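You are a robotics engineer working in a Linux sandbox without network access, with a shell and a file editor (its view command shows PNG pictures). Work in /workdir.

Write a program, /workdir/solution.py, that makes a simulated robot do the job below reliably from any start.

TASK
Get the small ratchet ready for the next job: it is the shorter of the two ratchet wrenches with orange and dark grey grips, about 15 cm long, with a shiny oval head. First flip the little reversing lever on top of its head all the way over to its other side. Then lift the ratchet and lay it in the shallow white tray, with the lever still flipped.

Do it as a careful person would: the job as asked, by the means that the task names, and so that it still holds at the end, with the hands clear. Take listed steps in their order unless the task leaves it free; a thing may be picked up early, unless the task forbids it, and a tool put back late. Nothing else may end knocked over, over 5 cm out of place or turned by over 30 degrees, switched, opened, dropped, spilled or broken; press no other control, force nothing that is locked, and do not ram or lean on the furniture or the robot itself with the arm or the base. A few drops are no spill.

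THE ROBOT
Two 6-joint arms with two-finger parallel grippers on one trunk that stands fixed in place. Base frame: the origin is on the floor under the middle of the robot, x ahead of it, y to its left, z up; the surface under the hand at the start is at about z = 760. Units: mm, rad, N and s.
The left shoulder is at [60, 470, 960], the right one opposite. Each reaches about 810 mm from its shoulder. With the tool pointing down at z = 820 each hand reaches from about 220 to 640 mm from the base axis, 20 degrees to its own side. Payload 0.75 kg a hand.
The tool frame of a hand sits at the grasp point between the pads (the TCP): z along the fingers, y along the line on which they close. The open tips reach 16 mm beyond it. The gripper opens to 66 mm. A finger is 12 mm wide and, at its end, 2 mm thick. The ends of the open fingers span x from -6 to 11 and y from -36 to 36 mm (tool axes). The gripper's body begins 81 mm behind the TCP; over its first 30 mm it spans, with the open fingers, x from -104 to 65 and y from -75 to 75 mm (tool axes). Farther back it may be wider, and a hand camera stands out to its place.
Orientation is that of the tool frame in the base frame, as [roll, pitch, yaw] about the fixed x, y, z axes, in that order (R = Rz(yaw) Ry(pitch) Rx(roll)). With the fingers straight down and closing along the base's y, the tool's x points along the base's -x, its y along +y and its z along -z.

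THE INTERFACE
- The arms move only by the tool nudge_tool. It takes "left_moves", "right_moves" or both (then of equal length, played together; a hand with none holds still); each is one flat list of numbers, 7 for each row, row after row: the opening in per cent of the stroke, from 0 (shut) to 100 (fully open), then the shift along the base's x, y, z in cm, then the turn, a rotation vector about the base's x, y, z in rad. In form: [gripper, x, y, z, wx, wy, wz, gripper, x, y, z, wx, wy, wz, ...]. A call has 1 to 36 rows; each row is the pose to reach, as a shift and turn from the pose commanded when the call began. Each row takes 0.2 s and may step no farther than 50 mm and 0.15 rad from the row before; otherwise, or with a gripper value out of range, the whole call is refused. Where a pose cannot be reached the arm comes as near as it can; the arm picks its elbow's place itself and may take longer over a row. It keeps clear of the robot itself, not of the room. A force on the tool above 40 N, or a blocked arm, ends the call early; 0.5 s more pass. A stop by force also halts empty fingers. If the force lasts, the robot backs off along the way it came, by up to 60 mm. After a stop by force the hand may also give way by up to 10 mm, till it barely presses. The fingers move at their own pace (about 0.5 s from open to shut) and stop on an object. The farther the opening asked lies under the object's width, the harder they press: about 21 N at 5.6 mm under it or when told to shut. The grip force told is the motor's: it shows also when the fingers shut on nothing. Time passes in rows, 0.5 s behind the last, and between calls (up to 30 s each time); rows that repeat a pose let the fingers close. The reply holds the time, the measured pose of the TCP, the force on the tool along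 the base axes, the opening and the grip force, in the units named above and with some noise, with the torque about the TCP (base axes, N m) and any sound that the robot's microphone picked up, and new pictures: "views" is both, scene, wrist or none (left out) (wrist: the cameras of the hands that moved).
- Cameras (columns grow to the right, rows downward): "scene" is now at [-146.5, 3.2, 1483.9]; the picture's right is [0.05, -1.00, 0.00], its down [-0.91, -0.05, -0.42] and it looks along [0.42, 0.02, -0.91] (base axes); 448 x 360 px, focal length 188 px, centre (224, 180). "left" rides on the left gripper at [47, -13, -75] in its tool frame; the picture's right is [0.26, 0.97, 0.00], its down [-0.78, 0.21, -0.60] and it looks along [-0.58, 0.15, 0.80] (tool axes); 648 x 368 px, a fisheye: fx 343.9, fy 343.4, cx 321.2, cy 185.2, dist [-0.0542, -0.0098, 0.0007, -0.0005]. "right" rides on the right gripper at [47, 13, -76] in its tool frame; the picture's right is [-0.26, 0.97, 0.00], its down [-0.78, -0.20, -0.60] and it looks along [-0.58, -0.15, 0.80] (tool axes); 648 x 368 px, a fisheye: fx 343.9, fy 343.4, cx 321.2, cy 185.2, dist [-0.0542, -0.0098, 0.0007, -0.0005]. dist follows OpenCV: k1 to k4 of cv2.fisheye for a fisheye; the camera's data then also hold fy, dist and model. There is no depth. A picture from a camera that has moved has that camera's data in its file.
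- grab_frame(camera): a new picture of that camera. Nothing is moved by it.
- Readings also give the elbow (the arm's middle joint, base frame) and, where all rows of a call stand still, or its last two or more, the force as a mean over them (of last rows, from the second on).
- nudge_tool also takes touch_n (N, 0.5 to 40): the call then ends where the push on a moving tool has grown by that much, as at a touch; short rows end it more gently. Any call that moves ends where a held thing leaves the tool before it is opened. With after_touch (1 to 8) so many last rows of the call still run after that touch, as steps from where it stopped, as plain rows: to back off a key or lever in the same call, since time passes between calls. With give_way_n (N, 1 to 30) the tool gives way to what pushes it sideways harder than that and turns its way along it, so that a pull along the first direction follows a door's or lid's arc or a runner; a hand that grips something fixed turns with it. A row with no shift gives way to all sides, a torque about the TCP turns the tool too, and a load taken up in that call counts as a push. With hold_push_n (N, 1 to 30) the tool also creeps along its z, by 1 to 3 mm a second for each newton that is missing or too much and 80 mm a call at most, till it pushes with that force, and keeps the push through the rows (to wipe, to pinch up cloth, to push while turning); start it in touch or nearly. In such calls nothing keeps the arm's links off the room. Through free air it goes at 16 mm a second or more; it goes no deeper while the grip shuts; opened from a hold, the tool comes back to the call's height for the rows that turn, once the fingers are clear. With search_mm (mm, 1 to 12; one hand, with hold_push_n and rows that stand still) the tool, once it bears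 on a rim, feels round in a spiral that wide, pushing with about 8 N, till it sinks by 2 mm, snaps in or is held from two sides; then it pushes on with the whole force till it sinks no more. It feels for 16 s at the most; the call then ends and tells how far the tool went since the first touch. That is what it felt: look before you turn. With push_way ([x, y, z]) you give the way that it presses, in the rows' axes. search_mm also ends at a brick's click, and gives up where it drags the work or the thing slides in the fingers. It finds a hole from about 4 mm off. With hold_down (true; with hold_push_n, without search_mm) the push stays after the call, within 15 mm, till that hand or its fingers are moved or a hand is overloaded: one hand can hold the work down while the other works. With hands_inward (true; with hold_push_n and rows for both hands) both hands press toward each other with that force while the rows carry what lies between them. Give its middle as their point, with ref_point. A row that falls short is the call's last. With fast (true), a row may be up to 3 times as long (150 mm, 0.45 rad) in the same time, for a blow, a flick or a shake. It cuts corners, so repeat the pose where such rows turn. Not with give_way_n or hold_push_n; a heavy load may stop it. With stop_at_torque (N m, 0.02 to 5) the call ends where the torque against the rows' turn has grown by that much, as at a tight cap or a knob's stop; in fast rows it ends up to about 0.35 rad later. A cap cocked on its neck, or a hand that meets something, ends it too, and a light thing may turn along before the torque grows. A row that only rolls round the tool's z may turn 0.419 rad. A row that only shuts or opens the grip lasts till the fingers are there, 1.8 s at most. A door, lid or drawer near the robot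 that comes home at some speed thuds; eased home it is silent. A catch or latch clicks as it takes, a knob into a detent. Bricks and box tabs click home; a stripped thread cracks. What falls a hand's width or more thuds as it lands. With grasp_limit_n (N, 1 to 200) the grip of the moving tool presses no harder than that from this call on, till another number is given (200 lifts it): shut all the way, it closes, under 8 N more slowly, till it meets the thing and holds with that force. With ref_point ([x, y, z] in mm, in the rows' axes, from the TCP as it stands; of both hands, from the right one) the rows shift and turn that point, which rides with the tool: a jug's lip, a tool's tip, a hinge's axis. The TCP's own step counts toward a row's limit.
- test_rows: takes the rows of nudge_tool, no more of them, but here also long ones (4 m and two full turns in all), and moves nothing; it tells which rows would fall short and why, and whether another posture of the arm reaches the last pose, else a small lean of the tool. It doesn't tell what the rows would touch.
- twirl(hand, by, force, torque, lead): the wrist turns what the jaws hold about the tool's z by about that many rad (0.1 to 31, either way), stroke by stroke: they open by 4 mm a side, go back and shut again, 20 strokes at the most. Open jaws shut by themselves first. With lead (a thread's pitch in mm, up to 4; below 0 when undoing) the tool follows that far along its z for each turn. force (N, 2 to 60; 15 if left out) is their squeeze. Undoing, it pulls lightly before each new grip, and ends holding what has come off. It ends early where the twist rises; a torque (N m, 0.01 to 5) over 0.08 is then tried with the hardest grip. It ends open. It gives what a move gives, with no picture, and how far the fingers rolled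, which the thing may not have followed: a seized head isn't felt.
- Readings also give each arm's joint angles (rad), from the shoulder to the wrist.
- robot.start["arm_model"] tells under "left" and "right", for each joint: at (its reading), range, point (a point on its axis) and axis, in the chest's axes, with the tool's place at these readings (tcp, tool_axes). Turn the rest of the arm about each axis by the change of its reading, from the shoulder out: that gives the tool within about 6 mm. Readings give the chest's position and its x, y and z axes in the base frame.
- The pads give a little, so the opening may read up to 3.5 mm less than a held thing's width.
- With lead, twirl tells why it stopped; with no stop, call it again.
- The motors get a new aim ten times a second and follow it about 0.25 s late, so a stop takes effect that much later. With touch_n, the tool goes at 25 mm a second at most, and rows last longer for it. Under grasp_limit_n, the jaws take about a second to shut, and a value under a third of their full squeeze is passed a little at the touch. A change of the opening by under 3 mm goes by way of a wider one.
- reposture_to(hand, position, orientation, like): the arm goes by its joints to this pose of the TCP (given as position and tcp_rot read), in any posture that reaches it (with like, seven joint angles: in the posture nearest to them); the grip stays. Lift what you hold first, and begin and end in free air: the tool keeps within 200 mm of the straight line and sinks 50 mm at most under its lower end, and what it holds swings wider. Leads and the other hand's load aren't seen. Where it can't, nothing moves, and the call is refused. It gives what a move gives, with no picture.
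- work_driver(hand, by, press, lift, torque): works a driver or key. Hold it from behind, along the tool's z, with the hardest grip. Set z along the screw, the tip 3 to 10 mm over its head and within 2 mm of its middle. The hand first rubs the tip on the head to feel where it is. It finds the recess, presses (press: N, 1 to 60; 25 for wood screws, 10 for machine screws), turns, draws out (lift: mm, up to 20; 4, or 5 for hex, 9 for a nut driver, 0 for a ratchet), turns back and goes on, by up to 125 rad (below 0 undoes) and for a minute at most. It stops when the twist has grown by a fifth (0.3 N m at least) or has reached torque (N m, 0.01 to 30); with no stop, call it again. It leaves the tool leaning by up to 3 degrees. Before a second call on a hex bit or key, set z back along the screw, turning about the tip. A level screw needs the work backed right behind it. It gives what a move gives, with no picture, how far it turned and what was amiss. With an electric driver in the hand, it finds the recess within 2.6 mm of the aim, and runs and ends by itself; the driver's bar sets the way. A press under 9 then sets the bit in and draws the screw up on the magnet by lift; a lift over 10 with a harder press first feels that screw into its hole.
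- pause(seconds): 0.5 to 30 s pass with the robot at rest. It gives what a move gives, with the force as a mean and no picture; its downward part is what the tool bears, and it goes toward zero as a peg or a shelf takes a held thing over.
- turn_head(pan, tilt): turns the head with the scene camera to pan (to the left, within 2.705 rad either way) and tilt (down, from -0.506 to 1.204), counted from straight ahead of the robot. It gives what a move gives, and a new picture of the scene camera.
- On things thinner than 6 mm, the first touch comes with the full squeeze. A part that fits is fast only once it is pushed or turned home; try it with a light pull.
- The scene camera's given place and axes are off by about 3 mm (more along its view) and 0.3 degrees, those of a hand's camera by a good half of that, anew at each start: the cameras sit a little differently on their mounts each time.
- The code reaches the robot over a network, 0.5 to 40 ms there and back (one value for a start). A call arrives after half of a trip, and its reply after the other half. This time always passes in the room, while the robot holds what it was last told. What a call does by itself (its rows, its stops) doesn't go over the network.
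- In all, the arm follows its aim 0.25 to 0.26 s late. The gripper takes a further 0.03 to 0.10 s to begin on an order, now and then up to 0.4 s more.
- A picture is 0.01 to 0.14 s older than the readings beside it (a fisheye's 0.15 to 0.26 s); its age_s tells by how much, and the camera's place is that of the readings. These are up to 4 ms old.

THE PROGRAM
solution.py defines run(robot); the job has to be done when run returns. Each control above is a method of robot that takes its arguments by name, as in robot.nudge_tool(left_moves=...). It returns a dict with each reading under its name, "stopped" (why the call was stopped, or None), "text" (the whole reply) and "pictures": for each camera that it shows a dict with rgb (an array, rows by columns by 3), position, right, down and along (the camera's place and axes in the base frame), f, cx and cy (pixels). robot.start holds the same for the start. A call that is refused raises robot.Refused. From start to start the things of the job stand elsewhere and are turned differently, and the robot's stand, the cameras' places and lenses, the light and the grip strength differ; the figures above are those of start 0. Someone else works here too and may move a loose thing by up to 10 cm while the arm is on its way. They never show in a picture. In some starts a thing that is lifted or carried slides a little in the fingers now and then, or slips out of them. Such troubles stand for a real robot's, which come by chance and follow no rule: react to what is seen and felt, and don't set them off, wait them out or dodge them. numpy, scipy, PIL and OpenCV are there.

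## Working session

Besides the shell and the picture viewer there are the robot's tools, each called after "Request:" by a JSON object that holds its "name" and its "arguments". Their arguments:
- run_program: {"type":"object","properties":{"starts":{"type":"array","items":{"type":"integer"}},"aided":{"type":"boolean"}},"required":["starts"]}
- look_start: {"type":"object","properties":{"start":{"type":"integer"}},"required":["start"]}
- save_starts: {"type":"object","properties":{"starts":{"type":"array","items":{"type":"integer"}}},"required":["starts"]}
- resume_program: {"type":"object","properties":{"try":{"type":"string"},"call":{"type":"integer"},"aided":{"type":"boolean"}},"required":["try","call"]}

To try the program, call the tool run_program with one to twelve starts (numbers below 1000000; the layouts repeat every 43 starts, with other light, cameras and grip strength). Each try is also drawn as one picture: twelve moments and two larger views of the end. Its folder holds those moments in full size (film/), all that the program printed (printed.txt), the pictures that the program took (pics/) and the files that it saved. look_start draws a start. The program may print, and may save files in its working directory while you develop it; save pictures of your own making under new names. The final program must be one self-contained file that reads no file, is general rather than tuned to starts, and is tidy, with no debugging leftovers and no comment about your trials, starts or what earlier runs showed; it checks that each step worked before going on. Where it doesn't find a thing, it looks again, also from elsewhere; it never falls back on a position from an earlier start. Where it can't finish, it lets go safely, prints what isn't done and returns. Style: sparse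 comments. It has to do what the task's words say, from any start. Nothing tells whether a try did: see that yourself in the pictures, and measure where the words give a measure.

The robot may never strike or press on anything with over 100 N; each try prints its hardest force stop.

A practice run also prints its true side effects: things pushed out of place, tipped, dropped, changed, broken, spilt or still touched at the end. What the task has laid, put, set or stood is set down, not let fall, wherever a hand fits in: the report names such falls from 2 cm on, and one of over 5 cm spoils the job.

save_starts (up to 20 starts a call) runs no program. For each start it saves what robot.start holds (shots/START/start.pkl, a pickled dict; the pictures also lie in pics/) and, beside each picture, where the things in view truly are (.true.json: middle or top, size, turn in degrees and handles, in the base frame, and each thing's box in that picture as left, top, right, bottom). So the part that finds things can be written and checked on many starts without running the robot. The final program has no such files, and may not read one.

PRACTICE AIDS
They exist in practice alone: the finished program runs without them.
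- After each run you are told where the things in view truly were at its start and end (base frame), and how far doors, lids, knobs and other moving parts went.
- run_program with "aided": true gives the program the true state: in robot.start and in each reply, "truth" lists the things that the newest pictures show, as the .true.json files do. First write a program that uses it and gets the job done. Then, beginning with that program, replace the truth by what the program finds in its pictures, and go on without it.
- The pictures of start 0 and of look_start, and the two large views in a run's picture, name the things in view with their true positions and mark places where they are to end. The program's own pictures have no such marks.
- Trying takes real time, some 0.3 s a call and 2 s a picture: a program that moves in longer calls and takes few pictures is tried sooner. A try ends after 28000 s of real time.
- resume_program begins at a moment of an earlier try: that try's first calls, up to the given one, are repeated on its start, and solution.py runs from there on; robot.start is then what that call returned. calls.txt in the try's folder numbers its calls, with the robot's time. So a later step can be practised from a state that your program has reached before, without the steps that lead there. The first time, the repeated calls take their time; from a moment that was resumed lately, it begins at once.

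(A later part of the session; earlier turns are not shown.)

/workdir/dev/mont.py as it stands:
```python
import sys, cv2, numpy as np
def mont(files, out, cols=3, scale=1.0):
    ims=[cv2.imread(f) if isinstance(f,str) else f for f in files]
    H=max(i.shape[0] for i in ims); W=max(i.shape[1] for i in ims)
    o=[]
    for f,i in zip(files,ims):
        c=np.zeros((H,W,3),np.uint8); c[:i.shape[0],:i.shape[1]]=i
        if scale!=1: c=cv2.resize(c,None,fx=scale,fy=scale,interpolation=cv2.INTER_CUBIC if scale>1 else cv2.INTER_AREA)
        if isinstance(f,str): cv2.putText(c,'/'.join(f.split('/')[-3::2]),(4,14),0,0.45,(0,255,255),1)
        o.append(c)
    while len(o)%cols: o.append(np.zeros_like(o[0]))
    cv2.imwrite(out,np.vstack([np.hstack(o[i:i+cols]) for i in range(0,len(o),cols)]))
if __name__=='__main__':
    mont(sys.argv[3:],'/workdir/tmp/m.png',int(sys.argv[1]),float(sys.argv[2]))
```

Request:
{"name": "run_program", "arguments": {"starts": [6034,6035,6036,6037,6038,6039,6040,6041,6042]}}

```text
start 6034: the program ran to its end; ended at 142 s after 110 calls; force stops 0; side effects: none; picture: runs/041_start6034/film.png
truly, at the start (base frame, mm): small ratchet middle [393.0, 33.0, 771.0], turned 147.0 degrees; spares tray top [444.0, -135.0, 763.0], turned -88.0 degrees; star bit socket middle [436.0, -8.0, 791.0], turned 147.0 degrees; spares tray middle [444.0, -135.0, 771.0], turned -88.0 degrees; long spline bit middle [568.0, 128.0, 774.0], turned -102.0 degrees; long spline bit middle [583.0, 125.0, 774.0], turned -102.0 degrees; long hex bit middle [598.0, 123.0, 774.0], turned -102.0 degrees; long hex bit middle [614.0, 119.0, 774.0], turned -102.0 degrees; spinner handle middle [585.0, 306.0, 772.0], turned 100.0 degrees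; loose bolt middle [537.0, -387.0, 768.0], turned 68.0 degrees; long star bit middle [651.0, 111.0, 774.0], turned -102.0 degrees; bit case lid middle [632.0, 2.0, 772.0], turned to 180.0 degrees (shut 0.0, open 180.0); bit case middle [657.0, 116.0, 770.0], turned -102.0 degrees; big ratchet middle [663.0, 206.0, 778.0], turned 177.0 degrees; long star bit middle [668.0, 108.0, 774.0], turned -102.0 degrees; bolt tray middle [560.0, -430.0, 770.0], turned -88.0 degrees
truly, at the end (base frame, mm): small ratchet reverse lever middle [430.0, -95.0, 769.0], turned to 24.9 degrees (shut -25.0, open 25.0); small ratchet middle [434.0, -138.0, 775.0], turned -91.0 degrees; spares tray top [444.0, -135.0, 763.0], turned -88.0 degrees; loose bolt middle [537.0, -387.0, 768.0], turned 68.0 degrees; loose bolt middle [530.0, -413.0, 768.0], turned -21.0 degrees; spinner handle middle [585.0, 306.0, 772.0], turned 100.0 degrees; spares tray middle [444.0, -135.0, 771.0], turned -88.0 degrees; loose bolt middle [562.0, -423.0, 768.0], turned 13.0 degrees; loose bolt middle [556.0, -451.0, 768.0], turned 111.0 degrees; loose bolt middle [533.0, -479.0, 768.0], turned -33.0 degrees; bolt tray middle [560.0, -430.0, 770.0], turned -88.0 degrees; star bit socket middle [449.0, -80.0, 794.0], turned -91.0 degrees; loose bolt middle [586.0, -388.0, 768.0], turned -86.0 degrees; small ratchet drive middle [441.0, -79.0, 783.0], turned to -0.0 degrees (shut 0.0, open 360.0); small ratchet release button middle [431.0, -79.0, 770.0], slid to -0.0 (shut 0.0, open 3.0); reducer cover middle [596.0, 371.0, 766.0], turned -90.0 degrees
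truly, parts that move: bit case lid turns from 0 (shut) to 180 (open) degrees: 180 at the start, 180 to 180 on the way, 180 at the end; test pump slides from 0 (shut) to 55 (open) mm: -0 at the start, -0 to -0 on the way, -0 at the end; bit case catch turns from 0 (shut) to 25 (open) degrees: -0 at the start, -0 to -0 on the way, -0 at the end; small ratchet drive turns from 0 (shut) to 360 (open) degrees: 0 at the start, 0 to 0 on the way, -0 at the end; small ratchet reverse lever turns from -25 (shut) to 25 (open) degrees: -25 at the start, -25 to 25 on the way, 24.9 at the end; small ratchet release button slides from 0 (shut) to 3 (open) mm: -0 at the start, -0 to -0 on the way, -0 at the end

start 6035: the program ran to its end; ended at 106 s after 87 calls; force stops 0; side effects: none; picture: runs/041_start6035/film.png
truly, at the start (base frame, mm): small ratchet middle [408.0, 120.0, 771.0], turned 24.0 degrees; spares tray top [412.0, -55.0, 763.0], turned -139.0 degrees; spares tray middle [412.0, -55.0, 771.0], turned -139.0 degrees; star bit socket middle [349.0, 105.0, 791.0], turned 24.0 degrees; small ratchet drive middle [352.0, 100.0, 779.0], turned to 0.0 degrees (shut 0.0, open 360.0); spinner handle middle [585.0, 356.0, 772.0], turned 100.0 degrees; long spline bit middle [568.0, 178.0, 774.0], turned -102.0 degrees; long spline bit middle [583.0, 175.0, 774.0], turned -102.0 degrees; long hex bit middle [598.0, 173.0, 774.0], turned -102.0 degrees; long hex bit middle [614.0, 169.0, 774.0], turned -102.0 degrees; bit case catch middle [606.0, -5.0, 785.0], turned to -0.0 degrees (shut 0.0, open 25.0); big ratchet middle [663.0, 256.0, 778.0], turned 177.0 degrees; worn sealing ring middle [592.0, 422.0, 769.0], turned -90.0 degrees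; reducer cover middle [596.0, 421.0, 766.0], turned -90.0 degrees; long star bit middle [651.0, 161.0, 774.0], turned -102.0 degrees; bit case middle [657.0, 166.0, 770.0], turned -102.0 degrees
truly, at the end (base frame, mm): small ratchet middle [404.0, -54.0, 775.0], turned 40.0 degrees; spares tray top [408.0, -51.0, 763.0], turned -139.0 degrees; loose bolt middle [530.0, -363.0, 768.0], turned -21.0 degrees; loose bolt middle [537.0, -337.0, 768.0], turned 68.0 degrees; loose bolt middle [533.0, -429.0, 768.0], turned -33.0 degrees; loose bolt middle [556.0, -401.0, 768.0], turned 111.0 degrees; loose bolt middle [562.0, -373.0, 768.0], turned 13.0 degrees; bolt tray middle [560.0, -380.0, 770.0], turned -88.0 degrees; star bit socket middle [349.0, -80.0, 793.0], turned 40.0 degrees; small ratchet drive middle [355.0, -88.0, 783.0], turned to -0.0 degrees (shut 0.0, open 360.0); spinner handle middle [585.0, 356.0, 772.0], turned 100.0 degrees; loose bolt middle [586.0, -338.0, 768.0], turned -86.0 degrees; loose bolt middle [584.0, -391.0, 768.0], turned -37.0 degrees; loose bolt middle [584.0, -431.0, 768.0], turned 115.0 degrees; reducer cover middle [596.0, 421.0, 766.0], turned -90.0 degrees; spares tray middle [408.0, -51.0, 771.0], turned -139.0 degrees
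truly, parts that move: small ratchet drive turns from 0 (shut) to 360 (open) degrees: 0 at the start, 0 to 0 on the way, -0 at the end; bit case catch turns from 0 (shut) to 25 (open) degrees: -0 at the start, -0 to -0 on the way, -0 at the end; bit case lid turns from 0 (shut) to 180 (open) degrees: 180 at the start, 180 to 180 on the way, 180 at the end; small ratchet reverse lever turns from -25 (shut) to 25 (open) degrees: -25 at the start, -25 to 25 on the way, 24.8 at the end; small ratchet release button slides from 0 (shut) to 3 (open) mm: -0 at the start, -0 to -0 on the way, -0 at the end

start 6036: the program ran to its end; ended at 147 s after 110 calls; force stops 0; side effects: none; picture: runs/041_start6036/film.png
truly, at the start (base frame, mm): small ratchet middle [346.0, 118.0, 771.0], turned 68.0 degrees; spares tray top [455.0, -133.0, 763.0], turned 108.0 degrees; spares tray middle [455.0, -133.0, 771.0], turned 108.0 degrees; star bit socket middle [314.0, 67.0, 791.0], turned 68.0 degrees; small ratchet drive middle [320.0, 65.0, 779.0], turned to 0.0 degrees (shut 0.0, open 360.0); bit case lid middle [632.0, 2.0, 772.0], turned to 180.0 degrees (shut 0.0, open 180.0); bolt tray middle [560.0, -430.0, 770.0], turned -88.0 degrees; long spline bit middle [568.0, 128.0, 774.0], turned -102.0 degrees; long spline bit middle [583.0, 125.0, 774.0], turned -102.0 degrees; spinner handle middle [585.0, 306.0, 772.0], turned 100.0 degrees; long hex bit middle [598.0, 123.0, 774.0], turned -102.0 degrees; pressure screw middle [741.0, -210.0, 792.0], turned to 0.0 degrees (shut 0.0, open 720.0); long hex bit middle [614.0, 119.0, 774.0], turned -102.0 degrees; test pump middle [745.0, -370.0, 941.0], slid to -0.0 (shut 0.0, open 55.0);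 vent valve middle [744.0, -310.0, 810.0], turned to 0.0 degrees (shut 0.0, open 90.0); big ratchet middle [663.0, 206.0, 778.0], turned 177.0 degrees
truly, at the end (base frame, mm): small ratchet reverse lever middle [475.0, -173.0, 770.0], turned to 25.0 degrees (shut -25.0, open 25.0); small ratchet middle [457.0, -133.0, 775.0], turned 106.0 degrees; spares tray top [450.0, -134.0, 763.0], turned 108.0 degrees; star bit socket middle [458.0, -194.0, 793.0], turned 106.0 degrees; small ratchet release button middle [479.0, -188.0, 772.0], slid to -0.0 (shut 0.0, open 3.0); loose bolt middle [530.0, -413.0, 768.0], turned -21.0 degrees; loose bolt middle [537.0, -387.0, 768.0], turned 68.0 degrees; spinner handle middle [585.0, 306.0, 772.0], turned 100.0 degrees; spares tray middle [450.0, -134.0, 771.0], turned 108.0 degrees; loose bolt middle [533.0, -479.0, 768.0], turned -33.0 degrees; loose bolt middle [556.0, -451.0, 768.0], turned 111.0 degrees; bolt tray middle [560.0, -430.0, 770.0], turned -88.0 degrees; loose bolt middle [586.0, -388.0, 768.0], turned -86.0 degrees; reducer cover middle [596.0, 371.0, 766.0], turned -90.0 degrees; loose bolt middle [584.0, -481.0, 768.0], turned 115.0 degrees; reducer body middle [597.0, 462.0, 783.0], turned -90.0 degrees
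truly, parts that move: small ratchet drive turns from 0 (shut) to 360 (open) degrees: 0 at the start, 0 to 0 on the way, 0 at the end; bit case lid turns from 0 (shut) to 180 (open) degrees: 180 at the start, 180 to 180 on the way, 180 at the end; pressure screw turns from 0 (shut) to 720 (open) degrees: 0 at the start, 0 to 0 on the way, 0 at the end; test pump slides from 0 (shut) to 55 (open) mm: -0 at the start, -0 to -0 on the way, -0 at the end; vent valve turns from 0 (shut) to 90 (open) degrees: 0 at the start, 0 to 0 on the way, 0 at the end; bit case catch turns from 0 (shut) to 25 (open) degrees: -0 at the start, -0 to -0 on the way, -0 at the end; small ratchet reverse lever turns from -25 (shut) to 25 (open) degrees: -25 at the start, -25 to 25 on the way, 25 at the end; small ratchet release button slides from 0 (shut) to 3 (open) mm: -0 at the start, -0 to -0 on the way, -0 at the end

start 6037: the program ran to its end; ended at 140 s after 100 calls; force stops 0; side effects: none; picture: runs/041_start6037/film.png
truly, at the start (base frame, mm): small ratchet middle [384.0, 146.0, 771.0], turned 60.0 degrees; spares tray top [467.0, -101.0, 763.0], turned -2.0 degrees; star bit socket middle [345.0, 100.0, 791.0], turned 60.0 degrees; spares tray middle [467.0, -101.0, 771.0], turned -2.0 degrees; long spline bit middle [618.0, 279.0, 774.0], turned -102.0 degrees; long spline bit middle [633.0, 275.0, 774.0], turned -102.0 degrees; loose bolt middle [587.0, -237.0, 768.0], turned 68.0 degrees; loose bolt middle [581.0, -262.0, 768.0], turned -21.0 degrees; long hex bit middle [648.0, 273.0, 774.0], turned -102.0 degrees; bit case catch middle [656.0, 95.0, 785.0], turned to -0.0 degrees (shut 0.0, open 25.0); long hex bit middle [664.0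, 269.0, 774.0], turned -102.0 degrees; bit case lid middle [682.0, 152.0, 772.0], turned to 180.0 degrees (shut 0.0, open 180.0); loose bolt middle [612.0, -273.0, 768.0], turned 13.0 degrees; loose bolt middle [636.0, -238.0, 768.0], turned -86.0 degrees; bolt tray middle [610.0, -280.0, 770.0], turned -88.0 degrees; loose bolt middle [583.0, -329.0, 768.0], turned -33.0 degrees
truly, at the end (base frame, mm): small ratchet reverse lever middle [503.0, -93.0, 769.0], turned to 25.0 degrees (shut -25.0, open 25.0); small ratchet middle [460.0, -97.0, 775.0], turned 178.0 degrees; spares tray top [464.0, -109.0, 763.0], turned -2.0 degrees; loose bolt middle [583.0, -329.0, 768.0], turned -33.0 degrees; loose bolt middle [581.0, -262.0, 768.0], turned -21.0 degrees; spares tray middle [464.0, -109.0, 771.0], turned -2.0 degrees; star bit socket middle [518.0, -112.0, 794.0], turned 178.0 degrees; loose bolt middle [606.0, -301.0, 768.0], turned 111.0 degrees; loose bolt middle [587.0, -237.0, 768.0], turned 68.0 degrees; bolt tray middle [610.0, -280.0, 770.0], turned -88.0 degrees; loose bolt middle [612.0, -273.0, 768.0], turned 13.0 degrees; small ratchet release button middle [519.0, -94.0, 770.0], slid to -0.0 (shut 0.0, open 3.0); loose bolt middle [634.0, -291.0, 768.0], turned -37.0 degrees; spinner handle middle [635.0, 456.0, 772.0], turned 100.0 degrees; loose bolt middle [636.0, -238.0, 768.0], turned -86.0 degrees; kitchen scale tare button middle [694.0, -455.0, 779.0], slid to -0.0 (shut 0.0, open 2.0)
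truly, parts that move: bit case catch turns from 0 (shut) to 25 (open) degrees: -0 at the start, -0 to -0 on the way, -0 at the end; bit case lid turns from 0 (shut) to 180 (open) degrees: 180 at the start, 180 to 180 on the way, 180 at the end; small ratchet drive turns from 0 (shut) to 360 (open) degrees: 0 at the start, 0 to 0 on the way, -0 at the end; small ratchet reverse lever turns from -25 (shut) to 25 (open) degrees: -24.9 at the start, -25 to 25 on the way, 25 at the end; small ratchet release button slides from 0 (shut) to 3 (open) mm: -0 at the start, -0 to -0 on the way, -0 at the end; test pump slides from 0 (shut) to 55 (open) mm: -0 at the start, -0 to -0 on the way, -0 at the end; pressure screw turns from 0 (shut) to 720 (open) degrees: 0 at the start, 0 to 0 on the way, 0 at the end; vent valve turns from 0 (shut) to 90 (open) degrees: 0 at the start, 0 to 0 on the way, 0 at the end

start 6038: the program ran to its end; ended at 141 s after 100 calls; force stops 0; side effects: none; picture: runs/041_start6038/film.png
truly, at the start (base frame, mm): small ratchet reverse lever middle [302.0, 93.0, 764.0], turned to -25.0 degrees (shut -25.0, open 25.0); small ratchet middle [345.0, 89.0, 771.0], turned -12.0 degrees; spares tray top [502.0, -213.0, 763.0], turned -148.0 degrees; star bit socket middle [289.0, 112.0, 791.0], turned -12.0 degrees; small ratchet drive middle [288.0, 105.0, 779.0], turned to 0.0 degrees (shut 0.0, open 360.0); spares tray middle [502.0, -213.0, 771.0], turned -148.0 degrees; loose bolt middle [587.0, -387.0, 768.0], turned 68.0 degrees; long spline bit middle [618.0, 128.0, 774.0], turned -102.0 degrees; loose bolt middle [636.0, -388.0, 768.0], turned -86.0 degrees; long spline bit middle [633.0, 125.0, 774.0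], turned -102.0 degrees; loose bolt middle [612.0, -423.0, 768.0], turned 13.0 degrees; bolt tray middle [610.0, -430.0, 770.0], turned -88.0 degrees; spinner handle middle [635.0, 306.0, 772.0], turned 100.0 degrees; long hex bit middle [648.0, 123.0, 774.0], turned -102.0 degrees; bit case lid middle [682.0, 2.0, 772.0], turned to 180.0 degrees (shut 0.0, open 180.0); long hex bit middle [664.0, 119.0, 774.0], turned -102.0 degrees
truly, at the end (base frame, mm): small ratchet reverse lever middle [534.0, -185.0, 769.0], turned to 25.0 degrees (shut -25.0, open 25.0); small ratchet middle [498.0, -209.0, 775.0], turned -153.0 degrees; spares tray top [504.0, -216.0, 763.0], turned -148.0 degrees; spares tray middle [504.0, -216.0, 771.0], turned -148.0 degrees; star bit socket middle [556.0, -194.0, 794.0], turned -153.0 degrees; loose bolt middle [580.0, -413.0, 768.0], turned -21.0 degrees; loose bolt middle [587.0, -387.0, 768.0], turned 68.0 degrees; small ratchet release button middle [548.0, -178.0, 770.0], slid to -0.0 (shut 0.0, open 3.0); spinner handle middle [635.0, 306.0, 772.0], turned 100.0 degrees; bolt tray middle [610.0, -430.0, 770.0], turned -88.0 degrees; loose bolt middle [636.0, -388.0, 768.0], turned -86.0 degrees; reducer cover middle [646.0, 371.0, 766.0], turned -90.0 degrees; reducer body middle [647.0, 462.0, 783.0], turned -90.0 degrees
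truly, parts that move: small ratchet reverse lever turns from -25 (shut) to 25 (open) degrees: -25 at the start, -25 to 25 on the way, 25 at the end; small ratchet drive turns from 0 (shut) to 360 (open) degrees: 0 at the start, 0 to 0 on the way, -0 at the end; bit case lid turns from 0 (shut) to 180 (open) degrees: 180 at the start, 180 to 180 on the way, 180 at the end; bit case catch turns from 0 (shut) to 25 (open) degrees: -0 at the start, -0 to -0 on the way, -0 at the end; small ratchet release button slides from 0 (shut) to 3 (open) mm: -0 at the start, -0 to -0 on the way, -0 at the end; test pump slides from 0 (shut) to 55 (open) mm: -0 at the start, -0 to -0 on the way, -0 at the end; filter plug turns from 0 (shut) to 720 (open) degrees: 0 at the start, 0 to 0 on the way, 0 at the end; vent valve turns from 0 (shut) to 90 (open) degrees: 0 at the start, 0 to 0 on the way, 0 at the end

start 6039: the program ran to its end; ended at 137 s after 104 calls; force stops 0; side effects: none; picture: runs/041_start6039/film.png
truly, at the start (base frame, mm): small ratchet middle [367.0, 158.0, 771.0], turned -92.0 degrees; spares tray top [479.0, -171.0, 763.0], turned 152.0 degrees; star bit socket middle [379.0, 216.0, 791.0], turned -92.0 degrees; spares tray middle [479.0, -171.0, 771.0], turned 152.0 degrees; long spline bit middle [668.0, 229.0, 774.0], turned -102.0 degrees; long spline bit middle [683.0, 225.0, 774.0], turned -102.0 degrees; long hex bit middle [698.0, 223.0, 774.0], turned -102.0 degrees; long hex bit middle [714.0, 219.0, 774.0], turned -102.0 degrees; spinner handle middle [685.0, 406.0, 772.0], turned 100.0 degrees
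truly, at the end (base frame, mm): small ratchet reverse lever middle [524.0, -177.0, 769.0], turned to 25.0 degrees (shut -25.0, open 25.0); small ratchet middle [485.0, -159.0, 775.0], turned 149.0 degrees; spares tray top [477.0, -174.0, 763.0], turned 152.0 degrees; star bit socket middle [528.0, -201.0, 794.0], turned 149.0 degrees; spares tray middle [477.0, -174.0, 771.0], turned 152.0 degrees; small ratchet release button middle [538.0, -186.0, 770.0], slid to -0.0 (shut 0.0, open 3.0); loose bolt middle [631.0, -312.0, 768.0], turned -21.0 degrees; loose bolt middle [633.0, -379.0, 768.0], turned -33.0 degrees; loose bolt middle [637.0, -287.0, 768.0], turned 68.0 degrees; loose bolt middle [656.0, -351.0, 768.0], turned 111.0 degrees; bolt tray middle [660.0, -330.0, 770.0], turned -88.0 degrees; loose bolt middle [662.0, -323.0, 768.0], turned 13.0 degrees; spinner handle middle [685.0, 406.0, 772.0], turned 100.0 degrees; loose bolt middle [684.0, -381.0, 768.0], turned 115.0 degrees; loose bolt middle [684.0, -341.0, 768.0], turned -37.0 degrees; long spline bit middle [668.0, 229.0, 774.0], turned -102.0 degrees
truly, parts that move: bit case catch turns from 0 (shut) to 25 (open) degrees: -0 at the start, -0 to -0 on the way, -0 at the end; bit case lid turns from 0 (shut) to 180 (open) degrees: 180 at the start, 180 to 180 on the way, 180 at the end; small ratchet drive turns from 0 (shut) to 360 (open) degrees: 0 at the start, 0 to 0 on the way, 0 at the end; small ratchet reverse lever turns from -25 (shut) to 25 (open) degrees: -25 at the start, -25 to 25 on the way, 25 at the end; small ratchet release button slides from 0 (shut) to 3 (open) mm: -0 at the start, -0 to -0 on the way, -0 at the end; test pump slides from 0 (shut) to 55 (open) mm: -0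 at the start, -0 to -0 on the way, -0 at the end

start 6040: the program ran to its end; ended at 134 s after 95 calls; force stops 0; side effects: none; picture: runs/041_start6040/film.png
truly, at the start (base frame, mm): small ratchet middle [319.0, 146.0, 771.0], turned -98.0 degrees; spares tray top [391.0, -142.0, 763.0], turned 52.0 degrees; star bit socket middle [338.0, 204.0, 791.0], turned -98.0 degrees; small ratchet drive middle [332.0, 205.0, 779.0], turned to 0.0 degrees (shut 0.0, open 360.0); spares tray middle [391.0, -142.0, 771.0], turned 52.0 degrees; long spline bit middle [618.0, 178.0, 774.0], turned -102.0 degrees; long spline bit middle [633.0, 175.0, 774.0], turned -102.0 degrees; spinner handle middle [635.0, 356.0, 772.0], turned 100.0 degrees; long hex bit middle [648.0, 173.0, 774.0], turned -102.0 degrees; bit case catch middle [656.0, -5.0, 785.0], turned to -0.0 degrees (shut 0.0, open 25.0); long hex bit middle [664.0, 169.0, 774.0], turned -102.0 degrees; big ratchet middle [713.0, 256.0, 778.0], turned 177.0 degrees; long star bit middle [701.0, 161.0, 774.0], turned -102.0 degrees; bit case lid middle [682.0, 52.0, 772.0], turned to 180.0 degrees (shut 0.0, open 180.0); worn sealing ring middle [642.0, 422.0, 769.0], turned -90.0 degrees; reducer cover middle [646.0, 421.0, 766.0], turned -90.0 degrees
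truly, at the end (base frame, mm): small ratchet reverse lever middle [412.0, -111.0, 769.0], turned to 25.0 degrees (shut -25.0, open 25.0); small ratchet middle [388.0, -147.0, 775.0], turned -129.0 degrees; spares tray top [396.0, -142.0, 763.0], turned 52.0 degrees; spares tray middle [396.0, -142.0, 771.0], turned 52.0 degrees; star bit socket middle [436.0, -110.0, 794.0], turned -129.0 degrees; small ratchet drive middle [430.0, -105.0, 783.0], turned to 0.0 degrees (shut 0.0, open 360.0); small ratchet release button middle [422.0, -99.0, 770.0], slid to -0.0 (shut 0.0, open 3.0); loose bolt middle [580.0, -363.0, 768.0], turned -21.0 degrees; loose bolt middle [587.0, -337.0, 768.0], turned 68.0 degrees; loose bolt middle [583.0, -429.0, 768.0], turned -33.0 degrees; loose bolt middle [612.0, -373.0, 768.0], turned 13.0 degrees; bolt tray middle [610.0, -380.0, 770.0], turned -88.0 degrees; spinner handle middle [635.0, 356.0, 772.0], turned 100.0 degrees; loose bolt middle [636.0, -338.0, 768.0], turned -86.0 degrees; reducer cover middle [646.0, 421.0, 766.0], turned -90.0 degrees; reducer body middle [647.0, 512.0, 783.0], turned -90.0 degrees
truly, parts that move: small ratchet drive turns from 0 (shut) to 360 (open) degrees: 0 at the start, 0 to 0 on the way, 0 at the end; bit case catch turns from 0 (shut) to 25 (open) degrees: -0 at the start, -0 to -0 on the way, -0 at the end; bit case lid turns from 0 (shut) to 180 (open) degrees: 180 at the start, 180 to 180 on the way, 180 at the end; small ratchet reverse lever turns from -25 (shut) to 25 (open) degrees: -25 at the start, -25 to 25 on the way, 25 at the end; small ratchet release button slides from 0 (shut) to 3 (open) mm: -0 at the start, -0 to -0 on the way, -0 at the end; test pump slides from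 0 (shut) to 55 (open) mm: -0 at the start, -0 to -0 on the way, -0 at the end; vent valve turns from 0 (shut) to 90 (open) degrees: 0 at the start, 0 to 0 on the way, 0 at the end

start 6041: the program ran to its end; ended at 141 s after 101 calls; force stops 0; side effects: none; picture: runs/041_start6041/film.png
truly, at the start (base frame, mm): small ratchet middle [382.0, 86.0, 771.0], turned 30.0 degrees; spares tray top [535.0, -190.0, 763.0], turned -17.0 degrees; star bit socket middle [325.0, 66.0, 791.0], turned 30.0 degrees; spares tray middle [535.0, -190.0, 771.0], turned -17.0 degrees; long spline bit middle [668.0, 128.0, 774.0], turned -102.0 degrees; long spline bit middle [683.0, 125.0, 774.0], turned -102.0 degrees; long hex bit middle [698.0, 123.0, 774.0], turned -102.0 degrees; spinner handle middle [685.0, 306.0, 772.0], turned 100.0 degrees; long hex bit middle [714.0, 119.0, 774.0], turned -102.0 degrees
truly, at the end (base frame, mm): small ratchet reverse lever middle [589.0, -208.0, 770.0], turned to 25.0 degrees (shut -25.0, open 25.0); small ratchet middle [548.0, -194.0, 775.0], turned 154.0 degrees; spares tray top [532.0, -194.0, 763.0], turned -18.0 degrees; spares tray middle [532.0, -194.0, 771.0], turned -18.0 degrees; star bit socket middle [594.0, -235.0, 793.0], turned 154.0 degrees; small ratchet release button middle [603.0, -216.0, 772.0], slid to -0.0 (shut 0.0, open 3.0); loose bolt middle [630.0, -413.0, 768.0], turned -21.0 degrees; loose bolt middle [637.0, -387.0, 768.0], turned 68.0 degrees; spinner handle middle [685.0, 306.0, 772.0], turned 100.0 degrees; loose bolt middle [633.0, -479.0, 768.0], turned -33.0 degrees; loose bolt middle [656.0, -452.0, 768.0], turned 111.0 degrees; loose bolt middle [662.0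, -423.0, 768.0], turned 13.0 degrees; bolt tray middle [660.0, -430.0, 770.0], turned -88.0 degrees; loose bolt middle [686.0, -388.0, 768.0], turned -86.0 degrees; loose bolt middle [684.0, -441.0, 768.0], turned -37.0 degrees; reducer cover middle [696.0, 371.0, 766.0], turned -90.0 degrees
truly, parts that move: small ratchet reverse lever turns from -25 (shut) to 25 (open) degrees: -25 at the start, -25 to 25 on the way, 25 at the end; small ratchet drive turns from 0 (shut) to 360 (open) degrees: 0 at the start, 0 to 0 on the way, -0 at the end; bit case catch turns from 0 (shut) to 25 (open) degrees: -0 at the start, -0 to -0 on the way, -0 at the end; bit case lid turns from 0 (shut) to 180 (open) degrees: 180 at the start, 180 to 180 on the way, 180 at the end; small ratchet release button slides from 0 (shut) to 3 (open) mm: -0 at the start, -0 to -0 on the way, -0 at the end; test pump slides from 0 (shut) to 55 (open) mm: -0 at the start, -0 to -0 on the way, -0 at the end; vent valve turns from 0 (shut) to 90 (open) degrees: 0 at the start, 0 to 0 on the way, 0 at the end

start 6042: the program ran to its end; ended at 143 s after 101 calls; force stops 0; side effects: none; picture: runs/041_start6042/film.png
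truly, at the start (base frame, mm): small ratchet middle [491.0, 37.0, 771.0], turned -147.0 degrees; spares tray top [304.0, -115.0, 763.0], turned 86.0 degrees; star bit socket middle [547.0, 60.0, 791.0], turned -147.0 degrees; spares tray middle [304.0, -115.0, 771.0], turned 86.0 degrees; long spline bit middle [618.0, 178.0, 774.0], turned -102.0 degrees; long spline bit middle [633.0, 175.0, 774.0], turned -102.0 degrees; long hex bit middle [648.0, 173.0, 774.0], turned -102.0 degrees; long hex bit middle [664.0, 169.0, 774.0], turned -102.0 degrees; spinner handle middle [635.0, 356.0, 772.0], turned 100.0 degrees; loose bolt middle [587.0, -337.0, 768.0], turned 68.0 degrees; loose bolt middle [580.0, -363.0, 768.0], turned -21.0 degrees; bit case lid middle [682.0, 52.0, 772.0], turned to 180.0 degrees (shut 0.0, open 180.0); long star bit middle [701.0, 161.0, 774.0], turned -102.0 degrees; bit case middle [707.0, 166.0, 770.0], turned -102.0 degrees; big ratchet middle [713.0, 256.0, 778.0], turned 177.0 degrees; long star bit middle [718.0, 158.0, 774.0], turned -102.0 degrees
truly, at the end (base frame, mm): small ratchet reverse lever middle [305.0, -67.0, 778.0], turned to 25.0 degrees (shut -25.0, open 25.0); small ratchet middle [308.0, -111.0, 775.0], turned -96.0 degrees; spares tray top [304.0, -115.0, 763.0], turned 86.0 degrees; spares tray middle [304.0, -115.0, 771.0], turned 86.0 degrees; loose bolt middle [587.0, -337.0, 768.0], turned 68.0 degrees; small ratchet release button middle [308.0, -51.0, 779.0], slid to -0.0 (shut 0.0, open 3.0); star bit socket middle [337.0, -54.0, 773.0], turned -96.0 degrees; loose bolt middle [583.0, -429.0, 768.0], turned -33.0 degrees; loose bolt middle [606.0, -402.0, 768.0], turned 111.0 degrees; spinner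 handle middle [635.0, 356.0, 772.0], turned 100.0 degrees; bolt tray middle [610.0, -380.0, 770.0], turned -88.0 degrees; loose bolt middle [636.0, -338.0, 768.0], turned -86.0 degrees; long spline bit middle [618.0, 178.0, 774.0], turned -102.0 degrees; reducer cover middle [646.0, 421.0, 766.0], turned -90.0 degrees; long spline bit middle [633.0, 175.0, 774.0], turned -102.0 degrees; long hex bit middle [648.0, 173.0, 774.0], turned -102.0 degrees
truly, parts that move: bit case lid turns from 0 (shut) to 180 (open) degrees: 180 at the start, 180 to 180 on the way, 180 at the end; bit case catch turns from 0 (shut) to 25 (open) degrees: -0 at the start, -0 to -0 on the way, -0 at the end; small ratchet drive turns from 0 (shut) to 360 (open) degrees: 0 at the start, 0 to 0 on the way, -0 at the end; small ratchet reverse lever turns from -25 (shut) to 25 (open) degrees: -25 at the start, -25 to 25 on the way, 25 at the end; small ratchet release button slides from 0 (shut) to 3 (open) mm: -0 at the start, -0 to -0 on the way, -0 at the end
```

```bash
cd /workdir/dev; cat /workdir/runs/04[01]_*/printed.txt | head; F=""; for d in /workdir/runs/04[01]_*; do F="$F $(ls $d/pics/*t.png | tail -1)"; done; python3 mont.py 5 0.55 $F; md5sum ../solution.py old/solution_038.py; grep -nE "^\s*#|print\(" ../solution.py; head -12 ../solution.py
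```

```text
87c60b0ad76533433922dfd885d9b35e  ../solution.py
87c60b0ad76533433922dfd885d9b35e  old/solution_038.py
25:# ---------------------------------------------------------------- geometry
180:# ---------------------------------------------------------------- fitting tools
230:# ---------------------------------------------------------------- the hand's own fingers
232:# Tool frame, with y counted outward from the finger's inner face.
285:# ---------------------------------------------------------------- the ratchet
287:# Ratchet frame: origin in the middle of the head, x toward the tail, z toward the socket; the lever is on -z.
452:    # The grip looks alike from both faces. The socket rests pointing up or to a side.
456:# ---------------------------------------------------------------- the plate on the head and its lever
526:# ---------------------------------------------------------------- the tray
592:# ---------------------------------------------------------------- the arms
833:# ---------------------------------------------------------------- flipping the lever
957:        # The arms give way, so the push goes on in small steps till one has followed the lever's click.
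974:            # The idle finger would come down on the holder's fingers.
982:# ---------------------------------------------------------------- the job
1212:            print('Trouble:', trouble)
1222:            print('Not done:', 'making sure that the ratchet lies in the tray' if self.laid else
"""Flips the small ratchet's reversing lever and lays the ratchet in the white tray.

The ratchet lies on its lever, so one hand holds it up while a fingertip of the other pushes the lever over.
The arms' readings are coarse, so every close move is aimed with the moving hand's own camera.
A pose is a pair (position, rotation matrix); lengths are in mm.
"""
import copy
import re

import cv2
import numpy as np
from scipy import ndimage as ndi
```

View /workdir/tmp/m.png

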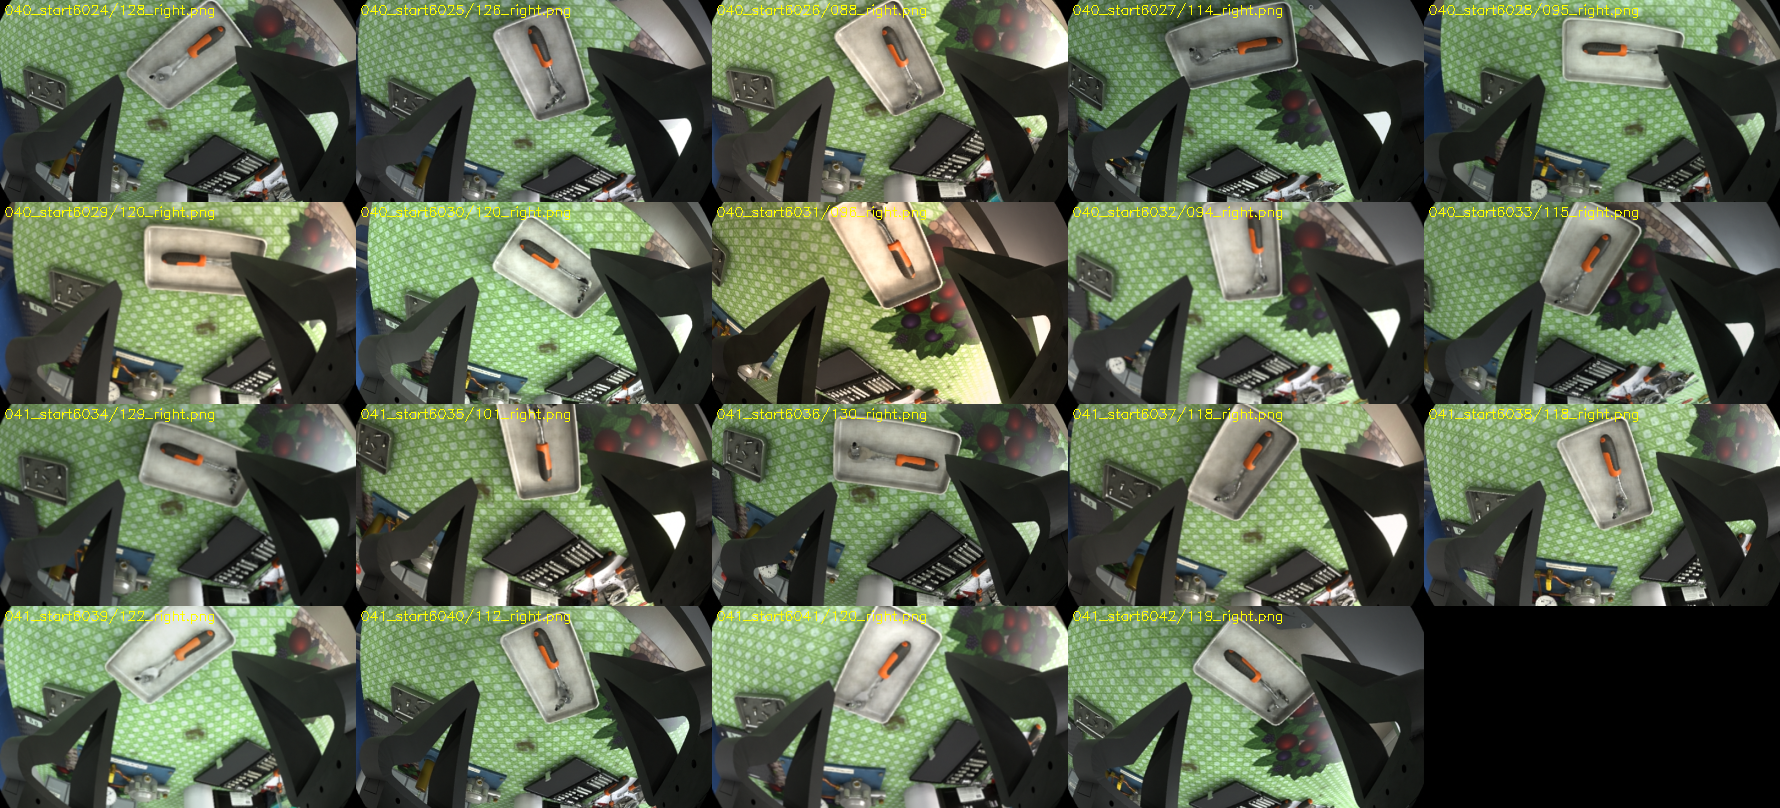

